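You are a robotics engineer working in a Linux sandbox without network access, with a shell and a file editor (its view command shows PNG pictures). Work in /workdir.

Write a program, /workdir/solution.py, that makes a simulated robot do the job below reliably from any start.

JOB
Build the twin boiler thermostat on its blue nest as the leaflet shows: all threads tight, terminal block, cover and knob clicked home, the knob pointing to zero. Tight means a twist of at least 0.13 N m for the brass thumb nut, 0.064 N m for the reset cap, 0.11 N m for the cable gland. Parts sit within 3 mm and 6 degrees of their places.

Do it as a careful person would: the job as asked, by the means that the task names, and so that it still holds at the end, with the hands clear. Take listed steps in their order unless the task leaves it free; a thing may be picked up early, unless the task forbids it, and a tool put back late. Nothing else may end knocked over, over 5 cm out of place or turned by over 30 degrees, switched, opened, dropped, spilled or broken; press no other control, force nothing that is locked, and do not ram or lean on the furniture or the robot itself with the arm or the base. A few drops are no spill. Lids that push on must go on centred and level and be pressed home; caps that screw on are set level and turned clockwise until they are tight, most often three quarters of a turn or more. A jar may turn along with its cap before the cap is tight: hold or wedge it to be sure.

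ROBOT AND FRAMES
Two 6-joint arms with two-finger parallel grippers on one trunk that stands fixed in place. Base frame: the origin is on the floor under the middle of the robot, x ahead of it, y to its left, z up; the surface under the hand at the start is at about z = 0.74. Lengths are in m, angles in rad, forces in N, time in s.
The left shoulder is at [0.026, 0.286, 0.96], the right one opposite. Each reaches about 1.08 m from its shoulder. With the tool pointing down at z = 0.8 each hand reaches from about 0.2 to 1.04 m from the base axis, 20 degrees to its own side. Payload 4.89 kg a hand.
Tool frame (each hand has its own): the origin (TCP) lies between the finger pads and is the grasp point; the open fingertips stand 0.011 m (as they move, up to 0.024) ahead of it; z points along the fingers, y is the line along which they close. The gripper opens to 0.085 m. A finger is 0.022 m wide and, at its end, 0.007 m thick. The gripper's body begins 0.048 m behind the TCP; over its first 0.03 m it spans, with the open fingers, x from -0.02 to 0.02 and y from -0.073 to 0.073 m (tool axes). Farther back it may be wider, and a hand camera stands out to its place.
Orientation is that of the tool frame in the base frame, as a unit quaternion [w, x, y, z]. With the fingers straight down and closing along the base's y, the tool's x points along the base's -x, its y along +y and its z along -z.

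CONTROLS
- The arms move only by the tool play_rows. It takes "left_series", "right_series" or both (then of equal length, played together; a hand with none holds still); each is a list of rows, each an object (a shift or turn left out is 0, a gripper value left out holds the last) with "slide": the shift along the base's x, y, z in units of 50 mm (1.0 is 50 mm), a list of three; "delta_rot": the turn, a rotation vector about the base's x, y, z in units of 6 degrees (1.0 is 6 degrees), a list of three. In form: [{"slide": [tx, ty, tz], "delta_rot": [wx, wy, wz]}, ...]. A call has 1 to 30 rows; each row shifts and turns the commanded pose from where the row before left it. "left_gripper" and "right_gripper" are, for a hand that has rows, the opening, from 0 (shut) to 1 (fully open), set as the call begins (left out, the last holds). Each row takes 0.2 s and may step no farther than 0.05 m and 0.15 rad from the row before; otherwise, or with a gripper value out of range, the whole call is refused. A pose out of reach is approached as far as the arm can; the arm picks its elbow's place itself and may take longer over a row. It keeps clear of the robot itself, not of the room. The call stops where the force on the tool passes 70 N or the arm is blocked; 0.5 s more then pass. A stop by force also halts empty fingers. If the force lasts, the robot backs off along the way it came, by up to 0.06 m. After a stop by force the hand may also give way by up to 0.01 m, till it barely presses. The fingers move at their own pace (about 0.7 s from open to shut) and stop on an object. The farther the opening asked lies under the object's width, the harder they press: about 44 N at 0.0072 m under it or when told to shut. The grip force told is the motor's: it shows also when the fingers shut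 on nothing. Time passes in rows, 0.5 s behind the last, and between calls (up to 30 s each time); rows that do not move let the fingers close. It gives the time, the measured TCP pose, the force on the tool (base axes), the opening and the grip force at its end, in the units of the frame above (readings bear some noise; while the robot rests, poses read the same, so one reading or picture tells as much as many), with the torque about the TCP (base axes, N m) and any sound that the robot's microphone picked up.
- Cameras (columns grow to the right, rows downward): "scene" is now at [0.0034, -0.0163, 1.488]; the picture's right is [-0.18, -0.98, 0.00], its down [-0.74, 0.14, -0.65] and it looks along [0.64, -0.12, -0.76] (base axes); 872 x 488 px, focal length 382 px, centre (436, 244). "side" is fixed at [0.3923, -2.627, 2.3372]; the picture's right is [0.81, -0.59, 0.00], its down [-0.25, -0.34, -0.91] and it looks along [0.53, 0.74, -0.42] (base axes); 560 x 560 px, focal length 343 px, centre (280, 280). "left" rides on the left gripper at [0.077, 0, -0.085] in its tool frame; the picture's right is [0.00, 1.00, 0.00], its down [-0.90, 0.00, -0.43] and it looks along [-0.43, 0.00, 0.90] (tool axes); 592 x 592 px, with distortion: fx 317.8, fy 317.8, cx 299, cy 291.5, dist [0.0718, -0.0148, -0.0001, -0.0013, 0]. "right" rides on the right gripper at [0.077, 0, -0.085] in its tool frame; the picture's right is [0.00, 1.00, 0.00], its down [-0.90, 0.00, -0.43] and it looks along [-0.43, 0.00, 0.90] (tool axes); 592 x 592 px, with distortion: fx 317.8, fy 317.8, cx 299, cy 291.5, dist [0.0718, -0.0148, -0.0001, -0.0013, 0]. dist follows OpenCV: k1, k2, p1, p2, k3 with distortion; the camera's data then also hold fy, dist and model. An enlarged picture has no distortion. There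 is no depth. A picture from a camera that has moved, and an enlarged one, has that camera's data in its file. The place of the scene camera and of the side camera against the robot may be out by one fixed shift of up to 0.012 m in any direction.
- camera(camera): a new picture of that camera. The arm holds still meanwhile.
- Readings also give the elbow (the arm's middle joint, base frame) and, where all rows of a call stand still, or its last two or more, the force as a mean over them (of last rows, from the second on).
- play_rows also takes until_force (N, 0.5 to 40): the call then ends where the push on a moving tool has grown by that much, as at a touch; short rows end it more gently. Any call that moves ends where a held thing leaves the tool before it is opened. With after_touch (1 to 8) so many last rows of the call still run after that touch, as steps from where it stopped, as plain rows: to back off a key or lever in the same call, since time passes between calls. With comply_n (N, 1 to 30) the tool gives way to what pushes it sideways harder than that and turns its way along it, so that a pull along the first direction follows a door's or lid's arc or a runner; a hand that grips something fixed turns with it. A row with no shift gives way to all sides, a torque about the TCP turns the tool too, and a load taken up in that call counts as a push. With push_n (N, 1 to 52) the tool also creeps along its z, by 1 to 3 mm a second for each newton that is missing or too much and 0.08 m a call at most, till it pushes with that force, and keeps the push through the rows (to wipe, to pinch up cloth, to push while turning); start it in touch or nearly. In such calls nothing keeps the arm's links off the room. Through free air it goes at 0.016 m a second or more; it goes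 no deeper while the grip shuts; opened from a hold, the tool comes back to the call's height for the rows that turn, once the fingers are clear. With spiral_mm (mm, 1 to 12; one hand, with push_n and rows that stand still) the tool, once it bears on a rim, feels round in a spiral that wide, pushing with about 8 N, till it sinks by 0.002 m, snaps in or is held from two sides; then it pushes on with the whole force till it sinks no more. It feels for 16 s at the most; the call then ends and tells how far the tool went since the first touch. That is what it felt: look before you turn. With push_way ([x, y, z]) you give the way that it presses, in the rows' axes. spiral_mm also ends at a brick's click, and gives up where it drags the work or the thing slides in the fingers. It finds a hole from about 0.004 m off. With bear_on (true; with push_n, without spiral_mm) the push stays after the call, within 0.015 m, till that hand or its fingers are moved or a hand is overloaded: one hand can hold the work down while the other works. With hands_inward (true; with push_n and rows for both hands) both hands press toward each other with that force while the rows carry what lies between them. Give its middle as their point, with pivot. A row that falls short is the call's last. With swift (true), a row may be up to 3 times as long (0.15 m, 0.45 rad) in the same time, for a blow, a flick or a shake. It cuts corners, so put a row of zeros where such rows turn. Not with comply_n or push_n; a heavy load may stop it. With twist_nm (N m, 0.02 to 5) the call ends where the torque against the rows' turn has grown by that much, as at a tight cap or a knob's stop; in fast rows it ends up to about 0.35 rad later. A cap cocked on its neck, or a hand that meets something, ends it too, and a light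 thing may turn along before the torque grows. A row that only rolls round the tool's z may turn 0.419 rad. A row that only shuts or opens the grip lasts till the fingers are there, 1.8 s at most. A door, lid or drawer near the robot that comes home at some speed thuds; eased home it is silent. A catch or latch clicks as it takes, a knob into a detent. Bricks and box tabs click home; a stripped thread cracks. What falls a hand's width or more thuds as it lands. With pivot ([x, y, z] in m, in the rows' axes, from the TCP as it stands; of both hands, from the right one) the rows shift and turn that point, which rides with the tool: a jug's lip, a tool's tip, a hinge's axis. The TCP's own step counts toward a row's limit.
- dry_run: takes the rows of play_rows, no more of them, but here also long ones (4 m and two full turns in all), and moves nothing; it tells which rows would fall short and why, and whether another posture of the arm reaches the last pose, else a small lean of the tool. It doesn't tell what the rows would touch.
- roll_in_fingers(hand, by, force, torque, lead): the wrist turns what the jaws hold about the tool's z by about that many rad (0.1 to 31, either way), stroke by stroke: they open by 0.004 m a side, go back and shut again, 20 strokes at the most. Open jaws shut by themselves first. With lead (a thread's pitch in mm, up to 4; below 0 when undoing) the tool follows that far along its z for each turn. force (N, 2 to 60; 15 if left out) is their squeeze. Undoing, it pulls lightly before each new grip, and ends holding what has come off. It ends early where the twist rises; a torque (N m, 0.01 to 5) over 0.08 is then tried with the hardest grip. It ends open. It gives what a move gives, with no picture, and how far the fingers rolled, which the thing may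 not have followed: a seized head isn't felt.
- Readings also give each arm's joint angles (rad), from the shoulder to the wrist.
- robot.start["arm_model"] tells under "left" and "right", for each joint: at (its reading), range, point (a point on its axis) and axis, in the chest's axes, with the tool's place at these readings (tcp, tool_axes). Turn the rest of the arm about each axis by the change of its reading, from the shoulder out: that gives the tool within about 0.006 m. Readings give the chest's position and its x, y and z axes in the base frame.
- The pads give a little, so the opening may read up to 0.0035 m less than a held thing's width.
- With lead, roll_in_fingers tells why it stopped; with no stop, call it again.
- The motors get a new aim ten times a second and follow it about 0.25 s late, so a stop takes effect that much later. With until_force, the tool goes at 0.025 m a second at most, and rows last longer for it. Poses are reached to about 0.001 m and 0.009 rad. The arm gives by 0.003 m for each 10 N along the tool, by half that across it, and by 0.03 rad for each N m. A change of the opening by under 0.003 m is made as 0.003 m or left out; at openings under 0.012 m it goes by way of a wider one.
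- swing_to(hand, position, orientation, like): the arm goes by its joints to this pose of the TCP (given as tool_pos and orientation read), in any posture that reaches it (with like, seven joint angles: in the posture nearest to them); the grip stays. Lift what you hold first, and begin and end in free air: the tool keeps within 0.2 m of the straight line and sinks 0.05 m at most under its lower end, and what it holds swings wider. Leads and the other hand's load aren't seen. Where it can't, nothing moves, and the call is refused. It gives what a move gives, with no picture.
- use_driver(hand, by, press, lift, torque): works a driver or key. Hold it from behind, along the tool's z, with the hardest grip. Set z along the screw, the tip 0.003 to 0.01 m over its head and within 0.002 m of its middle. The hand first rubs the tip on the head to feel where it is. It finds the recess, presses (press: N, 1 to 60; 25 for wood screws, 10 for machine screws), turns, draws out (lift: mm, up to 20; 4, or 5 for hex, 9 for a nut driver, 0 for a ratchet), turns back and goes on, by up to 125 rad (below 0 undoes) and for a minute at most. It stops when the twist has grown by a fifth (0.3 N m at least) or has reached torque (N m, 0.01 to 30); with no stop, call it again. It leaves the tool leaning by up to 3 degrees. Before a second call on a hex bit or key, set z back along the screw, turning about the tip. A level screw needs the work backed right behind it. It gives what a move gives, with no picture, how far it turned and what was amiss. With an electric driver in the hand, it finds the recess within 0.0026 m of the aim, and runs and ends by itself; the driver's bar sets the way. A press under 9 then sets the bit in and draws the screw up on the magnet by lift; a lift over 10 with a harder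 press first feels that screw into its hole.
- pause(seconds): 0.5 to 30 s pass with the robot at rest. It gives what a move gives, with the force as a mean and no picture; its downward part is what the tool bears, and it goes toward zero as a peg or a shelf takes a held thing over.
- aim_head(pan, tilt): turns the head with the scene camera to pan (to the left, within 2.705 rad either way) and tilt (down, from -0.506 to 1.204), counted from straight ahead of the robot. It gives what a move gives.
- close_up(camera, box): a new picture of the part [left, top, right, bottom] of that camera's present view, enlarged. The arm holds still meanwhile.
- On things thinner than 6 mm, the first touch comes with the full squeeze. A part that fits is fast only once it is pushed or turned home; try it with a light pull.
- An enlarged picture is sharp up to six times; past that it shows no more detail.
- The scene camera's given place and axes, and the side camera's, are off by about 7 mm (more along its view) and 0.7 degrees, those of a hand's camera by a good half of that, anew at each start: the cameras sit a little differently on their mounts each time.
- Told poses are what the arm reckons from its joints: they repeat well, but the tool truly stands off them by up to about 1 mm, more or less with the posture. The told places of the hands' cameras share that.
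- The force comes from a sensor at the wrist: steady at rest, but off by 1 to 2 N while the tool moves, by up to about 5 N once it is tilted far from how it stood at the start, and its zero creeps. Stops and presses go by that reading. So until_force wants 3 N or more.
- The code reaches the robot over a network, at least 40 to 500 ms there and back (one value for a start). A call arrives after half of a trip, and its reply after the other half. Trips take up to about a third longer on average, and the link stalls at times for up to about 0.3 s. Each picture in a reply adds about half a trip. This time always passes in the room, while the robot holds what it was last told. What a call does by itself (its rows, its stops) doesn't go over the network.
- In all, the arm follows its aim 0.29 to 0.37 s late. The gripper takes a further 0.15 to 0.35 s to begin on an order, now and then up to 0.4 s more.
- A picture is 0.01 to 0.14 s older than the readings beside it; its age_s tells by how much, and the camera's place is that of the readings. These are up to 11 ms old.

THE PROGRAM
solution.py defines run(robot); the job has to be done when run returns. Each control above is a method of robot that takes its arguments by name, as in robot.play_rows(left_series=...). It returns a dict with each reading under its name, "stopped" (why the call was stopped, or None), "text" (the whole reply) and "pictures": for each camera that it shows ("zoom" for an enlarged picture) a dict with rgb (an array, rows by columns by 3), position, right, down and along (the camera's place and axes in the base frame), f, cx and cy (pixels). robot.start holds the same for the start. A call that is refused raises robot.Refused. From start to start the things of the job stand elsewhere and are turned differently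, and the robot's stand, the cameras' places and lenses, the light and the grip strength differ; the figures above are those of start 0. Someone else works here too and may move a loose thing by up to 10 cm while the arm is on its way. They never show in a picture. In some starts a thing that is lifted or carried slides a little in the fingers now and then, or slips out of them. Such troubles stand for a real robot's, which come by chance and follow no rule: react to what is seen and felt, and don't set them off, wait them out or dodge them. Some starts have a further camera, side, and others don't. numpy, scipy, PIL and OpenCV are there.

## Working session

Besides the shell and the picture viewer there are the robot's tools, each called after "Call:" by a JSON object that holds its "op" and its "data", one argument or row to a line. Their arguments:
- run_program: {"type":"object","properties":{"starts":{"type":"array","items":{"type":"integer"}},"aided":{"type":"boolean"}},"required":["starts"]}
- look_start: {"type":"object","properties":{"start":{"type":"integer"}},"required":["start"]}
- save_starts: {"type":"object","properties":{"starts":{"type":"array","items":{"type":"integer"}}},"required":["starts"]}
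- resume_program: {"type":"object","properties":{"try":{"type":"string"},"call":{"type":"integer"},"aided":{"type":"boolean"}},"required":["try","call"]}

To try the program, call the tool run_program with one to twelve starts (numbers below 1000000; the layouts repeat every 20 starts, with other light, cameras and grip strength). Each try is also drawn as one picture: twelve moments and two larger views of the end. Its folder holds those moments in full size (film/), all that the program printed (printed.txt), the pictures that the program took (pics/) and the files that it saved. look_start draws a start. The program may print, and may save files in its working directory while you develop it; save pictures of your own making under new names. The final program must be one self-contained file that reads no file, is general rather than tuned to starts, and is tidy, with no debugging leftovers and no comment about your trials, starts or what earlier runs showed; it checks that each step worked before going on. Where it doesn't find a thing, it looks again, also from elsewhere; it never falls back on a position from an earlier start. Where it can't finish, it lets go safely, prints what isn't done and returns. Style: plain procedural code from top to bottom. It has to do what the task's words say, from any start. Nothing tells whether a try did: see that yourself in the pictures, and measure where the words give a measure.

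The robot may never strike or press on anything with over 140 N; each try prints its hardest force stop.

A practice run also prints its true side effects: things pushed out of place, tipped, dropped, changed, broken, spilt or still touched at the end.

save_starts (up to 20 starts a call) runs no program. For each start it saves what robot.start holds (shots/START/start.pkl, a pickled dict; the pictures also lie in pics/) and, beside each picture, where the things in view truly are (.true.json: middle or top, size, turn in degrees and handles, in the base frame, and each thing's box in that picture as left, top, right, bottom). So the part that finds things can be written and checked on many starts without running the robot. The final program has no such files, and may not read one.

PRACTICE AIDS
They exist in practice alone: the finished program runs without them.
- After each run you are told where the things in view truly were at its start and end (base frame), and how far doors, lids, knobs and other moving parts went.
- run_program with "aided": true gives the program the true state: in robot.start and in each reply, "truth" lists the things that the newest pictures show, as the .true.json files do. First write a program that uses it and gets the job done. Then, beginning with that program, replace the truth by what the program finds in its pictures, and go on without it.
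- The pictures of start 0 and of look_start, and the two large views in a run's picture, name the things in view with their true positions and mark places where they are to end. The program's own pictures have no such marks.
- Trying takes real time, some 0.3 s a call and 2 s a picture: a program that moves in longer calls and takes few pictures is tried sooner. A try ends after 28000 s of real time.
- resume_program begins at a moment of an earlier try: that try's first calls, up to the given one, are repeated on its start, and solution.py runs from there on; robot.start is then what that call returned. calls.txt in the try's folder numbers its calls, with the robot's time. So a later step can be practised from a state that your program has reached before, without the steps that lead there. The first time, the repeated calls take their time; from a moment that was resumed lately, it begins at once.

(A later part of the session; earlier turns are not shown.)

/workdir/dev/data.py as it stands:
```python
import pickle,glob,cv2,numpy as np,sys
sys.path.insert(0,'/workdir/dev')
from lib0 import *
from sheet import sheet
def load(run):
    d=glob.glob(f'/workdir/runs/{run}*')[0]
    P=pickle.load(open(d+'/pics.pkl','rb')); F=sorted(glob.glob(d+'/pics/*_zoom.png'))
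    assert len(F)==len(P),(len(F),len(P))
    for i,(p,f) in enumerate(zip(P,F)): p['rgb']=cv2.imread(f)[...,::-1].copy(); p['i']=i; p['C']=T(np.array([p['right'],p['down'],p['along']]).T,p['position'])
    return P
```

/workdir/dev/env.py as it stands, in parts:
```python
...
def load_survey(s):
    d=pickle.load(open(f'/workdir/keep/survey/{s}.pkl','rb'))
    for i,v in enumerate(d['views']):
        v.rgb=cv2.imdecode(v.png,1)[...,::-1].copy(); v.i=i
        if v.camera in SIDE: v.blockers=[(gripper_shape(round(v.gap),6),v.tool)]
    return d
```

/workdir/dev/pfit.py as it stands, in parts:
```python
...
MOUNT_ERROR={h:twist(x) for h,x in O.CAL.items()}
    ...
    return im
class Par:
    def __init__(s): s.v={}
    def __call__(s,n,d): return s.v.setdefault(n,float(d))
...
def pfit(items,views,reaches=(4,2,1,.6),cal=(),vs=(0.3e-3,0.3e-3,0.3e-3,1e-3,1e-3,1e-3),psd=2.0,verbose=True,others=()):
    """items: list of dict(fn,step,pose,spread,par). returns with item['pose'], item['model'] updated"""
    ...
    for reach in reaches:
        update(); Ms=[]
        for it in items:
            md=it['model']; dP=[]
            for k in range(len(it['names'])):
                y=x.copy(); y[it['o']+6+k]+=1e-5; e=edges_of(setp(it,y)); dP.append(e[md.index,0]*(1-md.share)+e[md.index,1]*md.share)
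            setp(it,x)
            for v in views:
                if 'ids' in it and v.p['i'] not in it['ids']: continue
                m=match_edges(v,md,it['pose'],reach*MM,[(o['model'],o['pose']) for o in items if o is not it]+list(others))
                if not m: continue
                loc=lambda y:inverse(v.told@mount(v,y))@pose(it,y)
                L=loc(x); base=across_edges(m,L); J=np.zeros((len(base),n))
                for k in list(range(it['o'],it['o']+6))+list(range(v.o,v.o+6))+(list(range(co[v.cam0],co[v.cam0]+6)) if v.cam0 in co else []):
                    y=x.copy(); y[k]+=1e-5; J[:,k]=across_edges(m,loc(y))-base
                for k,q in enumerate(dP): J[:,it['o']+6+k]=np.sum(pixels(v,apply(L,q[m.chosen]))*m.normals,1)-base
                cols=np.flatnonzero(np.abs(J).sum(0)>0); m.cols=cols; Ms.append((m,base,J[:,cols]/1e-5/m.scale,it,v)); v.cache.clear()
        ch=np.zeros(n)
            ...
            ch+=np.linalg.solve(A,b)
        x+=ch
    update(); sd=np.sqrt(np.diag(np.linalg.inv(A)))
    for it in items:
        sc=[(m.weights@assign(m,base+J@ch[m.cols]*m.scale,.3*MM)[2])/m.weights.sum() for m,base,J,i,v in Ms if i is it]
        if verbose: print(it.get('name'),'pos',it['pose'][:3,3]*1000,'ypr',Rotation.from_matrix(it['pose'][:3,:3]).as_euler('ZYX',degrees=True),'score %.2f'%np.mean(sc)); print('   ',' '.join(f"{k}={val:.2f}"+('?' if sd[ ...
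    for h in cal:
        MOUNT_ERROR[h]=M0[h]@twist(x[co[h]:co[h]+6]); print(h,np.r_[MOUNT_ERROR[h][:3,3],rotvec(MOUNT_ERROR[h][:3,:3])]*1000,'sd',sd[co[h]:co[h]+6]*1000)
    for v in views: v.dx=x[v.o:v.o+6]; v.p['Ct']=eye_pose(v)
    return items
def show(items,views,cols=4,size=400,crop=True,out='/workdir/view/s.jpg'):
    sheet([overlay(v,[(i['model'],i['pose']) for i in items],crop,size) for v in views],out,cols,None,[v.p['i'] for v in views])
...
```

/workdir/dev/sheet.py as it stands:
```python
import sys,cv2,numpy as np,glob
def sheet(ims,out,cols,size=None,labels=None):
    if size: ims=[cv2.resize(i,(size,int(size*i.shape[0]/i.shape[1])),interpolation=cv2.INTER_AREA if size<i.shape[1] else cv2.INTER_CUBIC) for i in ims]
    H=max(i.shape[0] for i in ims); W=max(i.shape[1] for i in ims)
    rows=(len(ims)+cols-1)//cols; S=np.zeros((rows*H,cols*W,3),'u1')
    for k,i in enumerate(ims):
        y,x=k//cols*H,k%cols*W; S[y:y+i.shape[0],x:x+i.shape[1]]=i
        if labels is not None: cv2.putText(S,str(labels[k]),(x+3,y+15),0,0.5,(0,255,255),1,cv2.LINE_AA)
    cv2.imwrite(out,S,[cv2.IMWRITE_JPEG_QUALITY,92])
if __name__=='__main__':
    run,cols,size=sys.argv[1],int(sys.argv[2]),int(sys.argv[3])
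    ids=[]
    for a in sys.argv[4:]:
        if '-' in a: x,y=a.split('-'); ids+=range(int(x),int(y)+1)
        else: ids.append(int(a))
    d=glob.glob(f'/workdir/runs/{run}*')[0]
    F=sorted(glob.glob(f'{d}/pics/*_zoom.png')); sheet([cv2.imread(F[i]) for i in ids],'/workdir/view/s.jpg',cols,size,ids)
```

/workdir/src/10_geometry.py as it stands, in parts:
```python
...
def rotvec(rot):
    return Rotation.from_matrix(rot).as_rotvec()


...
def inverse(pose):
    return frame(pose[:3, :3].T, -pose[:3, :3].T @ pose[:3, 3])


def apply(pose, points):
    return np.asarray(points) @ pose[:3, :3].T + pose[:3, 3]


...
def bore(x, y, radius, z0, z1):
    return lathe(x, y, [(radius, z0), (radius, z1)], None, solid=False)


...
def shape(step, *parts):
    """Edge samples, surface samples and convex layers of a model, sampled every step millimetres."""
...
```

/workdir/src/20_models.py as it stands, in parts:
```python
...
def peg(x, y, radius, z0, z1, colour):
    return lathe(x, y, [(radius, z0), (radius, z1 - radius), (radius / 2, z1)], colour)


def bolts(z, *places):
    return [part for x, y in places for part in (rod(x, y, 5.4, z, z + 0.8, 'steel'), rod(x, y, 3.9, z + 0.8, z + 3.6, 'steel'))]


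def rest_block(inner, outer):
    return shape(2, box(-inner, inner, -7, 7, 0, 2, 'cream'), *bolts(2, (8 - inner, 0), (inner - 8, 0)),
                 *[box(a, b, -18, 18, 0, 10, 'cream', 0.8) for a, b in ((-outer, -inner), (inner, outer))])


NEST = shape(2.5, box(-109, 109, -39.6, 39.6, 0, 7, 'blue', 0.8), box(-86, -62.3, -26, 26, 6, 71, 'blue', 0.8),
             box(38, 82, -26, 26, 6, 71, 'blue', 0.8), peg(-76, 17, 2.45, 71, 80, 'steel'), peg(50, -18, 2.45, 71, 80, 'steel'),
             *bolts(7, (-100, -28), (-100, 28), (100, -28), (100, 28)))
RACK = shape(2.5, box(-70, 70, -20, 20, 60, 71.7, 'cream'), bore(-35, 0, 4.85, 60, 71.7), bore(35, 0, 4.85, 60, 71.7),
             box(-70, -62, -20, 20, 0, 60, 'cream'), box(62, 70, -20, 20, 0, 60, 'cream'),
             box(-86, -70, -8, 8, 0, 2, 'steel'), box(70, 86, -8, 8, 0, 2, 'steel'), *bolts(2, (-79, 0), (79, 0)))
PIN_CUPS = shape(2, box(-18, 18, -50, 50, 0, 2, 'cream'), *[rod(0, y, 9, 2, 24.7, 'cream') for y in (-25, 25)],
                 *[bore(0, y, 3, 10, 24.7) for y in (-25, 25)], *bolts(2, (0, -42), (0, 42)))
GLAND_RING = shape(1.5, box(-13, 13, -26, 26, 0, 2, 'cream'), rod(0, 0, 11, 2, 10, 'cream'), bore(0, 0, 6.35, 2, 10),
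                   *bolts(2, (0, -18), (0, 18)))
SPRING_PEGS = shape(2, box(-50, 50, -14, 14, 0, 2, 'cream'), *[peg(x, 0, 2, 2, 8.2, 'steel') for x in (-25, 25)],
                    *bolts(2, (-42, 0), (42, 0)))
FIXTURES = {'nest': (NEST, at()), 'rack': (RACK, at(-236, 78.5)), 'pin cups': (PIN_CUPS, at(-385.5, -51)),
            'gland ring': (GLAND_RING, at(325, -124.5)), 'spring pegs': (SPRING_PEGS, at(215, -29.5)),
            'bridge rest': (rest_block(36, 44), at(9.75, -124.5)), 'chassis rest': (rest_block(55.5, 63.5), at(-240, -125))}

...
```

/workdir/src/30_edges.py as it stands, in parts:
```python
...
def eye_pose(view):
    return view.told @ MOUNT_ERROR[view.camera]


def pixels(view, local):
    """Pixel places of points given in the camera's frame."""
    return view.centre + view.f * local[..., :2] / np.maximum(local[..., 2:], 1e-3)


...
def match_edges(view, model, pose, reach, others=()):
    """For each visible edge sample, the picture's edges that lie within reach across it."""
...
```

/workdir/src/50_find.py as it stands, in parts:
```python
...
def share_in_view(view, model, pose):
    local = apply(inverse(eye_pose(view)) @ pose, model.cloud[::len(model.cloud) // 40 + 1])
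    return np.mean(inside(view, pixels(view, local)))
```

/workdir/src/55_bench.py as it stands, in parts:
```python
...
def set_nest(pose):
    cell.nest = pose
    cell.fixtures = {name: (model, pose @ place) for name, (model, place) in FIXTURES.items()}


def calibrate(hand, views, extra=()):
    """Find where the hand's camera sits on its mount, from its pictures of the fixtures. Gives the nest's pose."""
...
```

View /workdir/view/s.jpg

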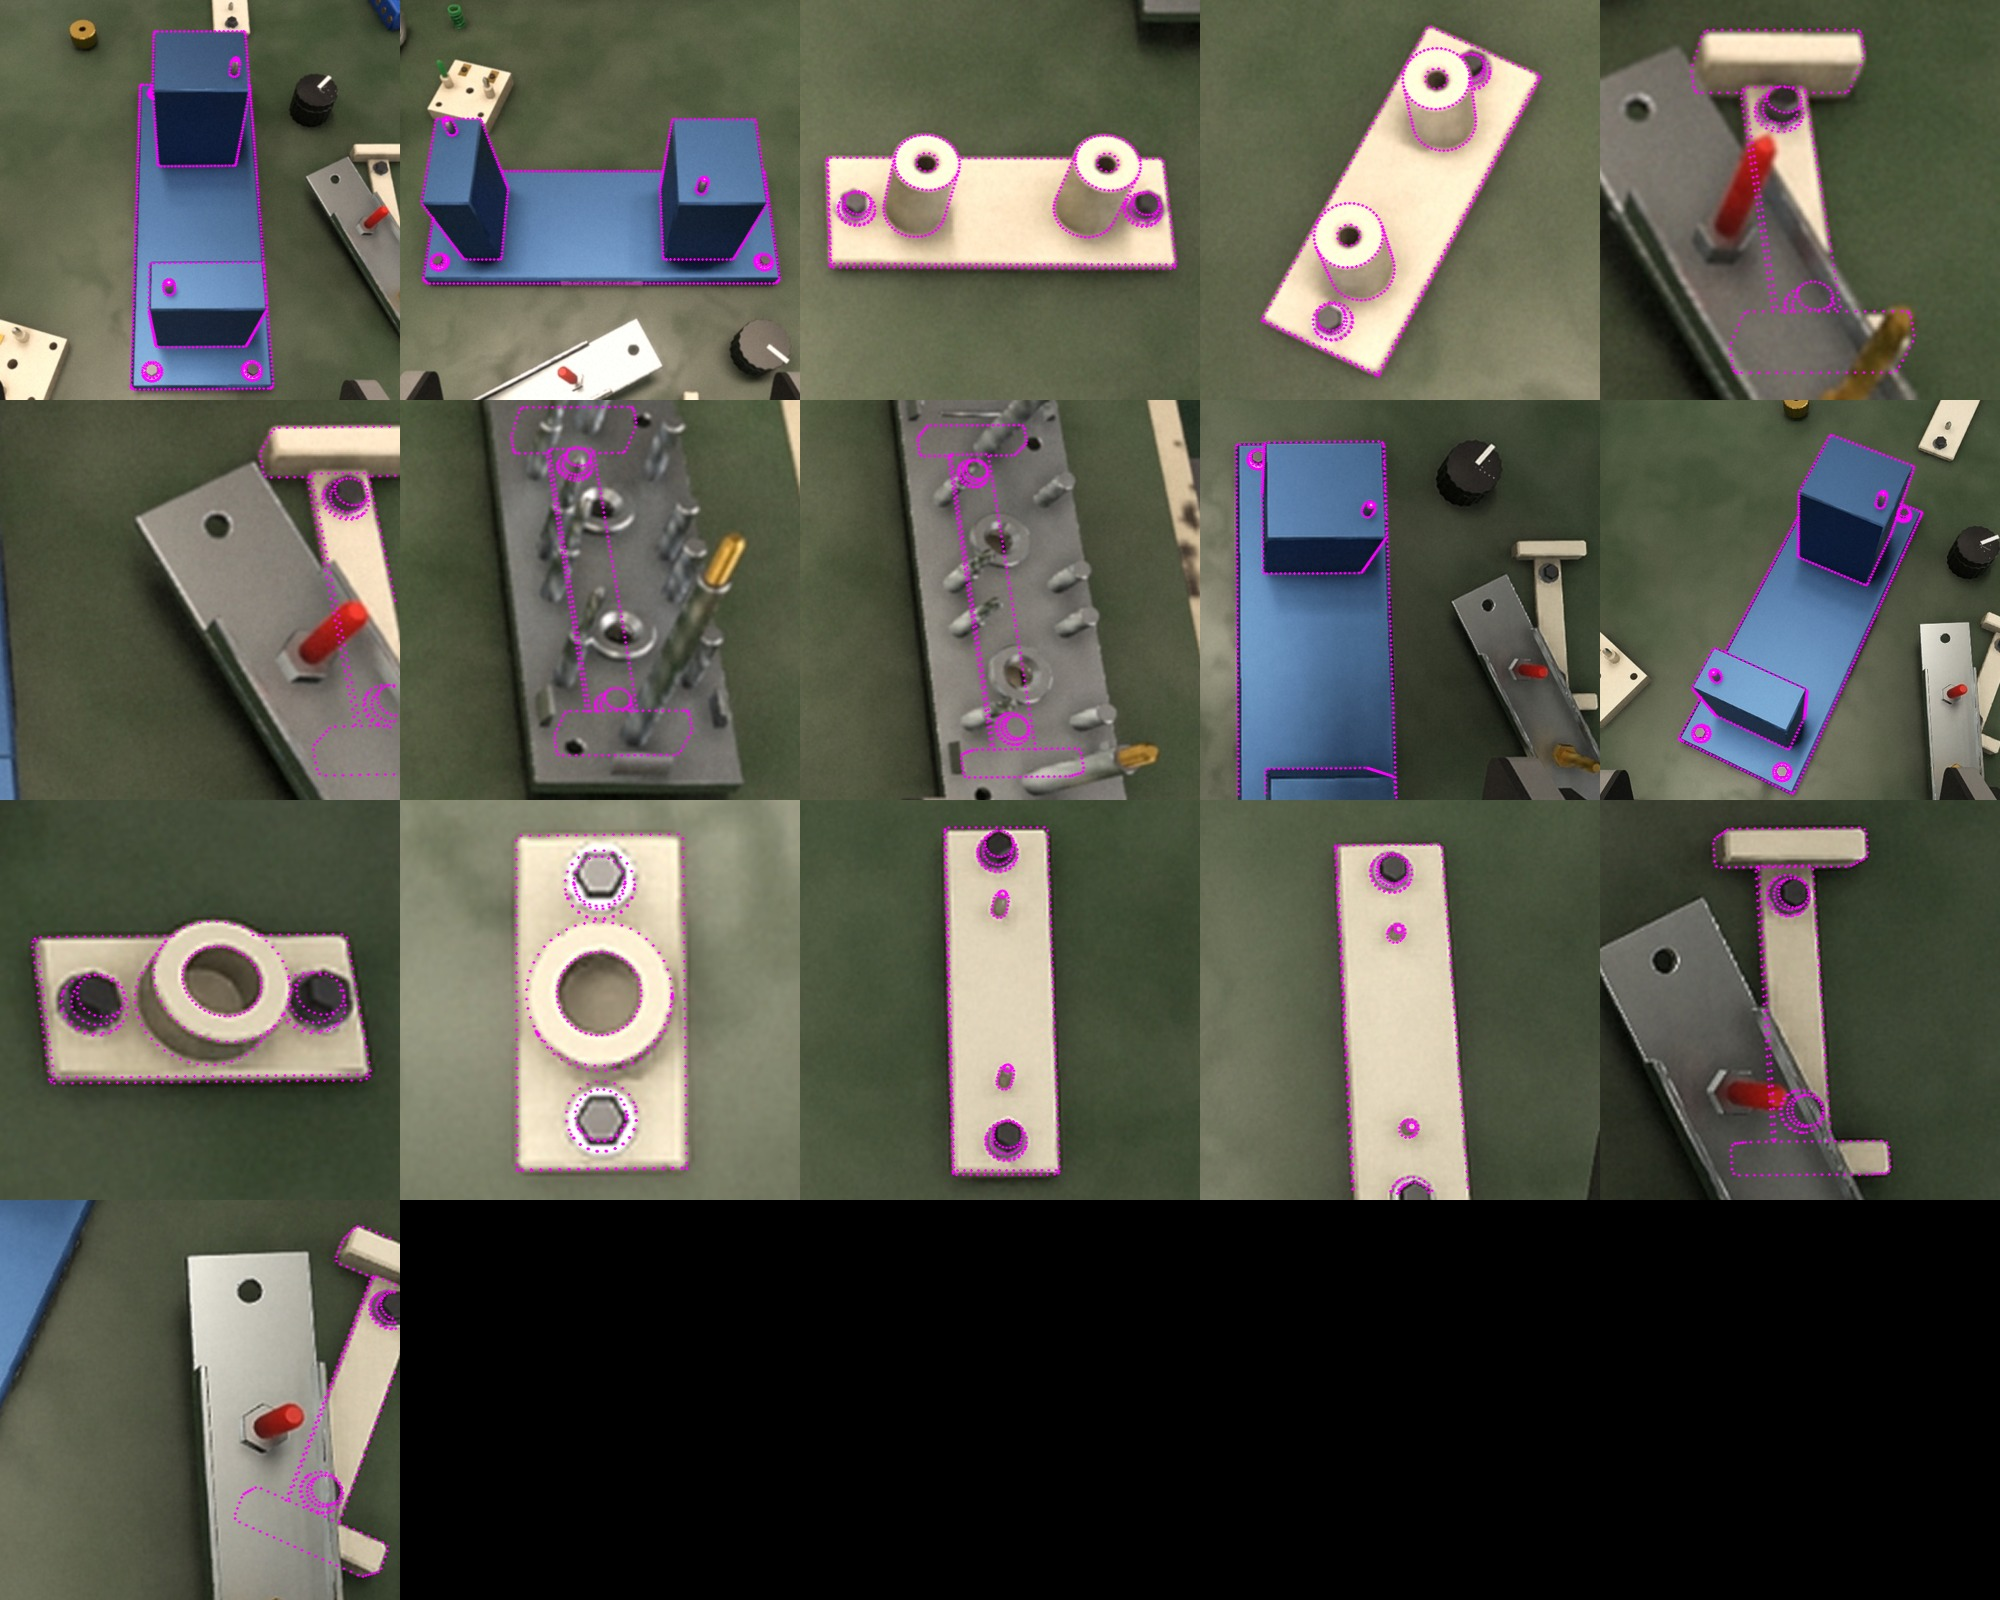

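```bash
cd /workdir; export OMP_NUM_THREADS=1 OPENBLAS_NUM_THREADS=1
python3 - <<'E'
s=open('/workdir/src/20_models.py').read()
s=s.replace("at(-236, 78.5)","at(-235, 80)").replace("at(-385.5, -51)","at(-385, -50)").replace("at(325, -124.5)","at(325, -125)").replace("at(215, -29.5)","at(215, -30)").replace("at(9.75, -124.5)","at(10, -125)")
open('/workdir/src/20_models.py','w').write(s)
p=open('/workdir/dev/pfit.py').read()
p=p[p.index('class Par'):p.index('def show')].replace("v.p['i']","v.i").replace("; v.p['Ct']=eye_pose(v)","")
p=p.replace("for v in views: v.dx=x[v.o:v.o+6]","for v in views: v.dx=x[v.o:v.o+6]; v.fitted=eye_pose(v); v.camera=v.cam0")
p=p.replace("                m=match_edges(v,md","                if share_in_view(v,md,it['pose'])<.25: continue\n                m=match_edges(v,md")
open('/workdir/dev/pfit2.py','w').write(p)
E
cat > /tmp/a.py <<'E'
exec(open('/workdir/dev/env.py').read()); exec(open('/workdir/dev/pfit2.py').read())
def B(P,z,*places): return [q for x,y in places for q in (rod(x,y,P('wr',5.4),z,z+.8,'steel'),rod(x,y,P('br',3.9),z+.8,z+P('bh',3.6),'steel'))]
def nest(P): return [box(-P('X',109),P('X',109),-P('Y',39.6),P('Y',39.6),0,P('h',7),'blue',.8),box(P('a',-86),P('b',-62.3),-P('w',26),P('w',26),6,P('H',71),'blue',.8),box(P('c',38),P('d',82),-P('w',26),P('w',26),6,P('H',71),'blue',.8),peg(-76,17,2.45,P('H',71),P('pg',80),'steel'),peg(50,-18,2.45,P('H',71),P('pg',80),'steel'),*B(P,P('h',7),*[(s*P('bx',100),t*P('by',28)) for s in(-1,1) for t in (-1,1)])]
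def rack(P):
    X,Y,a,b,t=P('X',70),P('Y',20),P('lo',60),P('H',71.7),P('in',62)
    return [box(-X,X,-Y,Y,a,b,'cream'),*[bore(s*P('hx',35),0,P('hr',4.85),a,b) for s in(-1,1)],box(-X,-t,-Y,Y,0,a,'cream'),box(t,X,-Y,Y,0,a,'cream'),box(-P('fx',86),-X,-P('fy',8),P('fy',8),0,P('fh',2),'steel'),box(X,P('fx',86),-P('fy',8),P('fy',8),0,P('fh',2),'steel'),*B(P,P('fh',2),(-P('bx',79),0),(P('bx',79),0))]
def cups(P): return [box(-P('X',18),P('X',18),-P('Y',50),P('Y',50),0,P('h',2),'cream'),*[rod(0,s*P('y',25),P('r',9),P('h',2),P('H',24.7),'cream') for s in(-1,1)],*[bore(0,s*P('y',25),P('hr',3),10,P('H',24.7)) for s in(-1,1)],*B(P,P('h',2),(0,-P('by',42)),(0,P('by',42)))]
def ring(P): return [box(-P('X',13),P('X',13),-P('Y',26),P('Y',26),0,P('h',2),'cream'),rod(0,0,P('r',11),P('h',2),P('H',10),'cream'),bore(0,0,P('hr',6.35),P('h',2),P('H',10)),*B(P,P('h',2),(0,-P('by',18)),(0,P('by',18)))]
def pegs(P): return [box(-P('X',50),P('X',50),-P('Y',14),P('Y',14),0,P('h',2),'cream'),*[peg(s*P('x',25),0,P('r',2),P('h',2),P('H',8.2),'steel') for s in(-1,1)],*B(P,P('h',2),(-P('bx',42),0),(P('bx',42),0))]
def rest(i,o): return lambda P:[box(-P('i',i),P('i',i),-P('w',7),P('w',7),0,P('h',2),'cream'),*B(P,P('h',2),(-P('bx',i-8),0),(P('bx',i-8),0)),*[box(a,b,-P('Y',18),P('Y',18),0,P('H',10),'cream',.8) for a,b in((-P('o',o),-P('i',i)),(P('i',i),P('o',o)))]]
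F={'nest':nest,'rack':rack,'pin cups':cups,'gland ring':ring,'spring pegs':pegs,'bridge rest':rest(36,44),'chassis rest':rest(55.5,63.5)}
for L in map(int,sys.argv[1:]):
    d=load_survey(L); cal=pickle.load(open(f'/workdir/keep/survey/cal{L}.pkl','rb'))
    for h in cal: MOUNT_ERROR[h]=cal[h][0]
    vs=[v for v in d['views'] if v.tag in('survey','near')]; N=cal['right'][1].copy(); N[2,3]=.74
    items=[dict(name=k,fn=F[k],step=2,pose=N@FIXTURES[k][1],spread=[.003,.003,1e-5,1e-5,1e-5,.01]) for k in F]
    pfit(items,vs,(3,1.5,1,.6),cal=('left','right'),verbose=False)
    for it in items:
        q=inverse(items[0]['pose'])@it['pose']; print(L,it['name'],(q[:3,3]*1000).round(1),' '.join(f"{k}={val:.1f}" for k,val in it['par'].v.items()))
E
(python3 /tmp/a.py 3 5 > /tmp/o1 &  python3 /tmp/a.py 4 7 > /tmp/o2; wait); cat /tmp/o1 /tmp/o2 | sort -k2,3 -s
```

```text
left [ 0.029 -0.417  0.629  0.782  2.627 -0.258] sd [0.23  0.233 0.23  0.685 0.673 0.569]
right [ 0.416  4.476 -7.152 -7.757  0.391 -0.063] sd [0.214 0.251 0.25  0.749 0.59  0.579]
left [ 0.487 -4.22   8.536 -4.161  2.211 -1.845] sd [0.207 0.208 0.228 0.639 0.62  0.559]
right [ 1.06   1.303 -4.326 -7.888 -7.167  0.203] sd [0.22  0.232 0.242 0.683 0.598 0.564]
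right [ 1.768  1.406 -0.627  1.526  2.973  6.405] sd [0.212 0.228 0.232 0.676 0.567 0.564]
left [ 5.831  1.424 -1.381  0.02   1.665 10.312] sd [0.224 0.245 0.238 0.732 0.658 0.581]
left [-1.335  1.781 11.745 -2.7   -5.307  0.897] sd [0.223 0.235 0.232 0.723 0.671 0.577]
right [-5.961 -1.34   5.869 -9.48  -2.664 -1.655] sd [0.205 0.232 0.241 0.703 0.569 0.573]
3 bridge rest [  10.  -125.1    0. ] i=36.1 w=7.0 h=0.6 bx=28.1 wr=4.9 br=4.3 bh=3.2 o=44.1 Y=18.1 H=8.1
5 bridge rest [  10.2 -125.1   -0. ] i=36.1 w=7.1 h=-0.0 bx=27.7 wr=4.9 br=3.8 bh=4.1 o=44.0 Y=18.0 H=8.2
4 bridge rest [  10.  -125.2    0. ] i=36.4 w=7.0 h=0.7 bx=28.1 wr=5.1 br=3.8 bh=3.5 o=44.0 Y=18.1 H=8.3
7 bridge rest [   9.9 -125.1   -0. ] i=36.0 w=7.2 h=-0.3 bx=28.3 wr=5.0 br=3.9 bh=3.6 o=44.5 Y=18.3 H=7.5
3 chassis rest [-241.  -126.1    0. ] i=54.6 w=7.0 h=1.2 bx=46.9 wr=6.8 br=4.3 bh=3.2 o=62.4 Y=18.2 H=5.1
5 chassis rest [-240.8 -124.7   -0. ] i=58.1 w=7.3 h=-0.1 bx=47.7 wr=7.5 br=4.8 bh=5.6 o=62.4 Y=18.6 H=7.9
4 chassis rest [-238.1 -126.2    0. ] i=55.9 w=7.5 h=2.2 bx=47.3 wr=6.0 br=3.9 bh=1.3 o=64.3 Y=17.9 H=8.4
7 chassis rest [-240.1 -126.1   -0. ] i=55.5 w=6.8 h=-0.2 bx=48.0 wr=7.0 br=5.6 bh=2.7 o=61.8 Y=18.3 H=9.5
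3 gland ring [ 325.3 -125.     0. ] X=13.2 Y=26.2 h=0.1 r=10.8 H=8.8 hr=6.2 by=19.1 wr=3.9 br=3.9 bh=4.2
5 gland ring [ 324.5 -124.7   -0. ] X=13.3 Y=26.3 h=-0.3 r=10.9 H=8.5 hr=6.1 by=18.9 wr=4.6 br=3.9 bh=4.0
4 gland ring [ 325.5 -125.1   -0. ] X=13.2 Y=26.2 h=0.2 r=10.7 H=8.9 hr=6.2 by=19.0 wr=4.7 br=3.9 bh=4.0
7 gland ring [ 325.3 -124.7   -0. ] X=13.4 Y=26.3 h=0.1 r=10.9 H=8.8 hr=6.0 by=18.7 wr=4.2 br=4.8 bh=2.0
3 nest [0. 0. 0.] X=108.0 Y=38.3 h=7.0 a=-85.8 b=-62.1 w=25.7 H=70.2 c=38.4 d=81.7 pg=79.3 bx=100.1 by=28.0 wr=5.4 br=3.8 bh=2.2
5 nest [0. 0. 0.] X=108.1 Y=38.8 h=6.3 a=-85.7 b=-62.1 w=25.8 H=69.9 c=38.0 d=81.5 pg=78.9 bx=99.8 by=28.1 wr=5.6 br=3.8 bh=3.3
4 nest [0. 0. 0.] X=108.1 Y=38.4 h=6.8 a=-85.9 b=-62.3 w=25.9 H=70.1 c=38.2 d=81.8 pg=79.2 bx=100.2 by=28.1 wr=5.4 br=3.8 bh=2.5
7 nest [0. 0. 0.] X=108.3 Y=38.8 h=6.3 a=-85.9 b=-62.1 w=25.8 H=69.9 c=38.1 d=81.8 pg=78.8 bx=100.1 by=28.2 wr=5.6 br=3.8 bh=3.1
3 pin cups [-385.2  -49.9    0. ] X=18.3 Y=50.3 h=0.4 y=25.1 r=8.8 H=22.9 hr=2.8 by=43.1 wr=4.7 br=4.1 bh=3.6
5 pin cups [-384.1  -50.    -0. ] X=18.4 Y=50.3 h=0.4 y=25.0 r=8.9 H=23.2 hr=2.8 by=42.8 wr=3.8 br=4.2 bh=3.7
4 pin cups [-385.5  -50.1    0. ] X=18.2 Y=50.3 h=0.4 y=25.1 r=8.8 H=22.9 hr=3.0 by=43.0 wr=5.0 br=4.1 bh=3.8
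7 pin cups [-385.1  -50.4   -0. ] X=18.4 Y=50.4 h=0.4 y=25.1 r=8.9 H=23.2 hr=2.9 by=42.9 wr=4.3 br=4.5 bh=3.1
5 rack [-234.6   79.8   -0. ] X=69.8 Y=20.1 lo=58.5 H=70.1 in=61.8 hx=34.9 hr=4.8 fx=83.7 fy=9.3 fh=1.0 bx=79.2 wr=4.7 br=4.0 bh=3.7
3 rack [-235.   80.    0.] X=69.9 Y=20.2 lo=58.9 H=70.3 in=62.1 hx=35.0 hr=4.8 fx=83.9 fy=9.0 fh=0.9 bx=77.5 wr=6.1 br=3.5 bh=4.6
7 rack [-235.1   79.9   -0. ] X=70.0 Y=20.1 lo=58.3 H=69.9 in=61.9 hx=35.0 hr=4.8 fx=83.9 fy=9.3 fh=0.4 bx=78.7 wr=5.4 br=4.1 bh=3.6
4 rack [-235.4   80.    -0. ] X=70.1 Y=20.1 lo=58.5 H=70.1 in=62.2 hx=35.1 hr=4.9 fx=84.2 fy=9.2 fh=0.5 bx=77.4 wr=5.7 br=3.6 bh=4.2
3 spring pegs [215.2 -30.    0. ] X=50.1 Y=14.1 h=1.2 x=25.0 r=1.8 H=7.8 bx=42.0 wr=5.0 br=3.9 bh=4.0
5 spring pegs [214.5 -29.9  -0. ] X=50.3 Y=14.3 h=0.7 x=25.1 r=1.8 H=7.5 bx=42.4 wr=4.7 br=4.1 bh=3.9
4 spring pegs [215.4 -30.    0. ] X=50.2 Y=14.1 h=1.2 x=25.1 r=1.8 H=7.5 bx=42.1 wr=5.1 br=3.8 bh=4.0
7 spring pegs [215.1 -29.8  -0. ] X=50.3 Y=14.4 h=0.7 x=25.0 r=1.9 H=7.6 bx=42.1 wr=3.5 br=3.9 bh=4.4
```

```bash
cd /workdir; export OMP_NUM_THREADS=1 OPENBLAS_NUM_THREADS=1
python3 - <<'E'
s=open('/workdir/src/20_models.py').read()
a=s.index('def bolts'); b=s.index('FIXTURES =')
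s=s[:a]+'''def bolts(z, *places):
    return [part for x, y in places for part in (rod(x, y, 5, z, z + 0.8, 'steel'), rod(x, y, 3.9, z + 0.8, z + 3.6, 'steel'))]


def rest_block(inner, outer):
    return shape(2, box(-inner, inner, -7, 7, 0, 0.6, 'cream'), *bolts(0.6, (8 - inner, 0), (inner - 8, 0)),
                 *[box(a, b, -18, 18, 0, 8, 'cream', 0.8) for a, b in ((-outer, -inner), (inner, outer))])


NEST = shape(2.5, box(-108.1, 108.1, -38.5, 38.5, 0, 6.3, 'blue', 0.8), box(-85.9, -62.1, -25.8, 25.8, 5, 70, 'blue', 0.8),
             box(38.1, 81.8, -25.8, 25.8, 5, 70, 'blue', 0.8), peg(-76, 17, 2.45, 70, 79, 'steel'),
             peg(50, -18, 2.45, 70, 79, 'steel'), *bolts(6, (-100, -28), (-100, 28), (100, -28), (100, 28)))
RACK = shape(2.5, box(-70, 70, -20.1, 20.1, 58.5, 70, 'cream'), bore(-35, 0, 4.8, 58.5, 70), bore(35, 0, 4.8, 58.5, 70),
             box(-70, -62, -20.1, 20.1, 0, 58.5, 'cream'), box(62, 70, -20.1, 20.1, 0, 58.5, 'cream'),
             box(-84, -70, -9, 9, 0, 0.8, 'steel'), box(70, 84, -9, 9, 0, 0.8, 'steel'), *bolts(0.8, (-78, 0), (78, 0)))
PIN_CUPS = shape(2, box(-18.2, 18.2, -50.2, 50.2, 0, 0.6, 'cream'), *[rod(0, y, 8.85, 0.6, 23, 'cream') for y in (-25, 25)],
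                 *[bore(0, y, 2.85, 8, 23) for y in (-25, 25)], *bolts(0.6, (0, -43), (0, 43)))
GLAND_RING = shape(1.5, box(-13.2, 13.2, -26.2, 26.2, 0, 0.5, 'cream'), rod(0, 0, 10.8, 0.5, 8.8, 'cream'),
                   bore(0, 0, 6.1, 0.5, 8.8), *bolts(0.5, (0, -19), (0, 19)))
SPRING_PEGS = shape(2, box(-50.2, 50.2, -14.2, 14.2, 0, 1, 'cream'), *[peg(x, 0, 1.8, 1, 7.6, 'steel') for x in (-25, 25)],
                    *bolts(1, (-42, 0), (42, 0)))
'''+s[b:]
s=s.replace("rest_block(55.5, 63.5)","rest_block(56, 64)")
open('/workdir/src/20_models.py','w').write(s)
E
cat > /tmp/a.py <<'E'
exec(open('/workdir/dev/env.py').read())
ims=[]
for L in (0,3,12):
    d=load_survey(L); ims+=[cv2.resize(d['views'][0].rgb[...,::-1],(872,488)),d['views'][1].rgb[...,::-1]]
sheet(ims,'/workdir/view/s.jpg',2)
E
python3 /tmp/a.py
```

```text
(no output)
```

View /workdir/view/s.jpg

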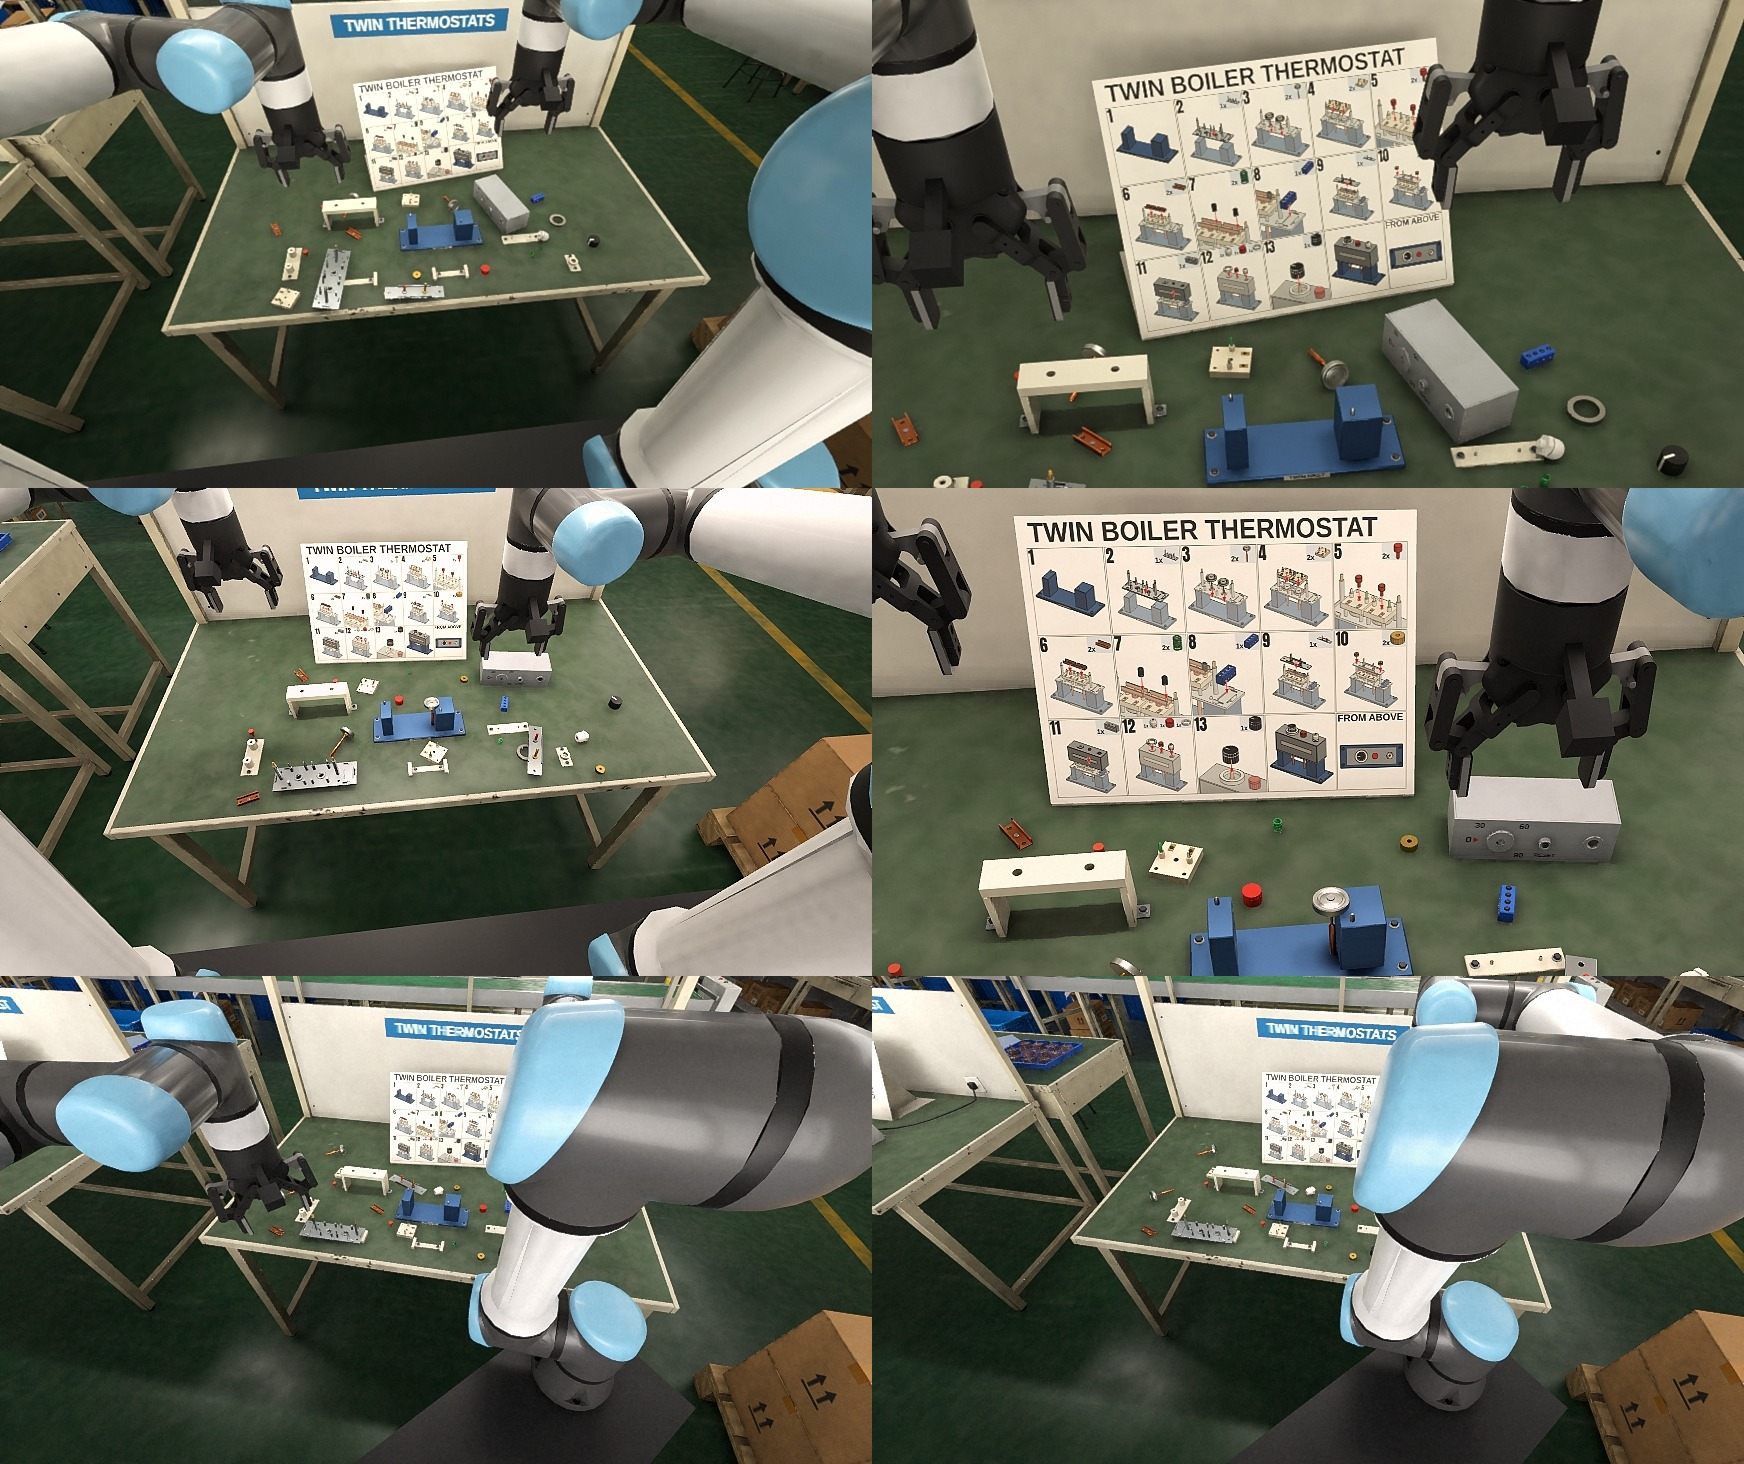

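```bash
cd /workdir; export OMP_NUM_THREADS=1 OPENBLAS_NUM_THREADS=1
cat > /tmp/cal.py <<'E'
exec(open('/workdir/dev/env.py').read())
for L in map(int,sys.argv[1:]):
    d=load_survey(L); out={}
    for h in SIDE:
        MOUNT_ERROR[h]=np.eye(4); set_nest(d['nest'])
        N,s=calibrate(h,[v for v in d['views'] if v.camera==h and v.tag in('survey','near')]); out[h]=(MOUNT_ERROR[h].copy(),N)
        print(L,h,N[:3,3]*1000,np.degrees(rotvec(N[:3,:3])),round(s,2),MOUNT_ERROR[h][:3,3]*1000)
    pickle.dump(out,open(f'/workdir/keep/survey/cal{L}.pkl','wb'))
E
(python3 /tmp/cal.py 0 1 2 3 4 5 > /tmp/o1 &  python3 /tmp/cal.py 6 7 8 9 12 16 > /tmp/o2; wait); cat /tmp/o1 /tmp/o2
cat > /tmp/a.py <<'E'
exec(open('/workdir/dev/env.py').read())
from scipy.optimize import least_squares
d=load_survey(3); v=d['views'][1]; N=d['nest']
uv=np.array([(142,29),(545,22),(542,306),(180,315)],float)
def f(x):
    P=np.array([[-x[3],x[4],x[5]],[x[3],x[4],x[5]],[x[3],0,0],[-x[3],0,0]])*MM
    return (pixels(v,apply(inverse(eye_pose(v))@N@at(x[0],x[1],0,x[2]),P))-uv).ravel()
r=least_squares(f,[0,200,0,200,100,280]); print(r.x,r.fun)
E
python3 /tmp/a.py
```

```text
0 left [671.61  -99.932 740.086] [  0.026   0.025 -89.958] 0.58 [ 1.978  2.973 -1.019]
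0 right [670.42  -98.425 740.423] [  0.097   0.014 -89.987] 0.57 [ 2.241  1.106 -0.572]
1 left [620.724 -50.643 740.788] [ -0.073  -0.003 -89.941] 0.57 [ 2.746 -1.77   7.46 ]
1 right [620.32  -49.665 739.729] [  0.001  -0.028 -90.052] 0.57 [ 1.698 -0.248 -1.986]
2 left [670.216 -48.357 740.672] [  0.002   0.035 -89.963] 0.52 [1.433 0.714 5.638]
2 right [669.175 -49.604 740.197] [  0.02    0.017 -89.993] 0.65 [ 2.315  0.678 -0.145]
3 left [621.68 -49.62 740.63] [  0.037   0.025 -89.959] 0.54 [ 5.724  0.965 -1.869]
3 right [619.835 -49.718 740.807] [  0.024   0.022 -90.011] 0.64 [-5.772 -1.571  5.177]
4 left [720.716 -48.948 740.694] [ -0.005   0.028 -89.988] 0.57 [-0.12  -0.91   0.407]
4 right [719.278 -50.148 740.713] [  0.002   0.017 -90.022] 0.64 [ 2.63   0.955 -0.936]
5 left [619.73   48.959 740.585] [ -0.024   0.014 -89.992] 0.51 [ 0.25  -4.2    7.268]
5 right [620.611  50.292 740.418] [  0.032   0.005 -90.048] 0.52 [-0.086  1.295 -5.12 ]
6 left [619.318  50.166 740.306] [ -0.016  -0.004 -89.999] 0.55 [-0.155 -1.136  1.109]
6 right [620.217  49.137 740.55 ] [  0.037   0.003 -90.068] 0.62 [ 2.495 -0.455  3.5  ]
7 left [621.329 -49.822 740.593] [  0.012   0.046 -89.975] 0.45 [-1.134  1.181 11.181]
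7 right [620.111 -50.038 740.17 ] [  0.058   0.018 -90.049] 0.51 [ 1.03   4.157 -7.292]
8 left [619.02   50.187 740.404] [ -0.011   0.025 -90.002] 0.55 [-2.403  1.383  8.045]
8 right [620.723  49.314 740.65 ] [  0.046   0.009 -90.013] 0.62 [ 4.751 -0.069  1.923]
9 left [720.823 -98.88  741.078] [ -0.02    0.007 -89.997] 0.55 [2.848 1.431 7.698]
9 right [718.942 -99.799 742.249] [  0.024   0.028 -90.057] 0.58 [ 1.884 -1.974  1.478]
12 left [ 614.262 -474.435  740.039] [   0.002   -0.001 -135.18 ] 0.57 [3.683 0.79  4.806]
12 right [ 615.424 -474.041  740.133] [  -0.005    0.014 -134.957] 0.57 [-1.164  3.135  4.04 ]
16 left [770.228 -99.856 740.247] [ -0.035  -0.005 -90.046] 0.55 [-2.408 -2.667  7.556]
16 right [ 768.969 -100.578  740.228] [  0.003   0.02  -90.063] 0.53 [-1.522  1.518  2.89 ]
[-57.704 255.925  -0.07  216.016 145.279 271.701] [ 0.019  0.046  0.046 -0.049 -0.052  0.001 -0.02   0.001]
```

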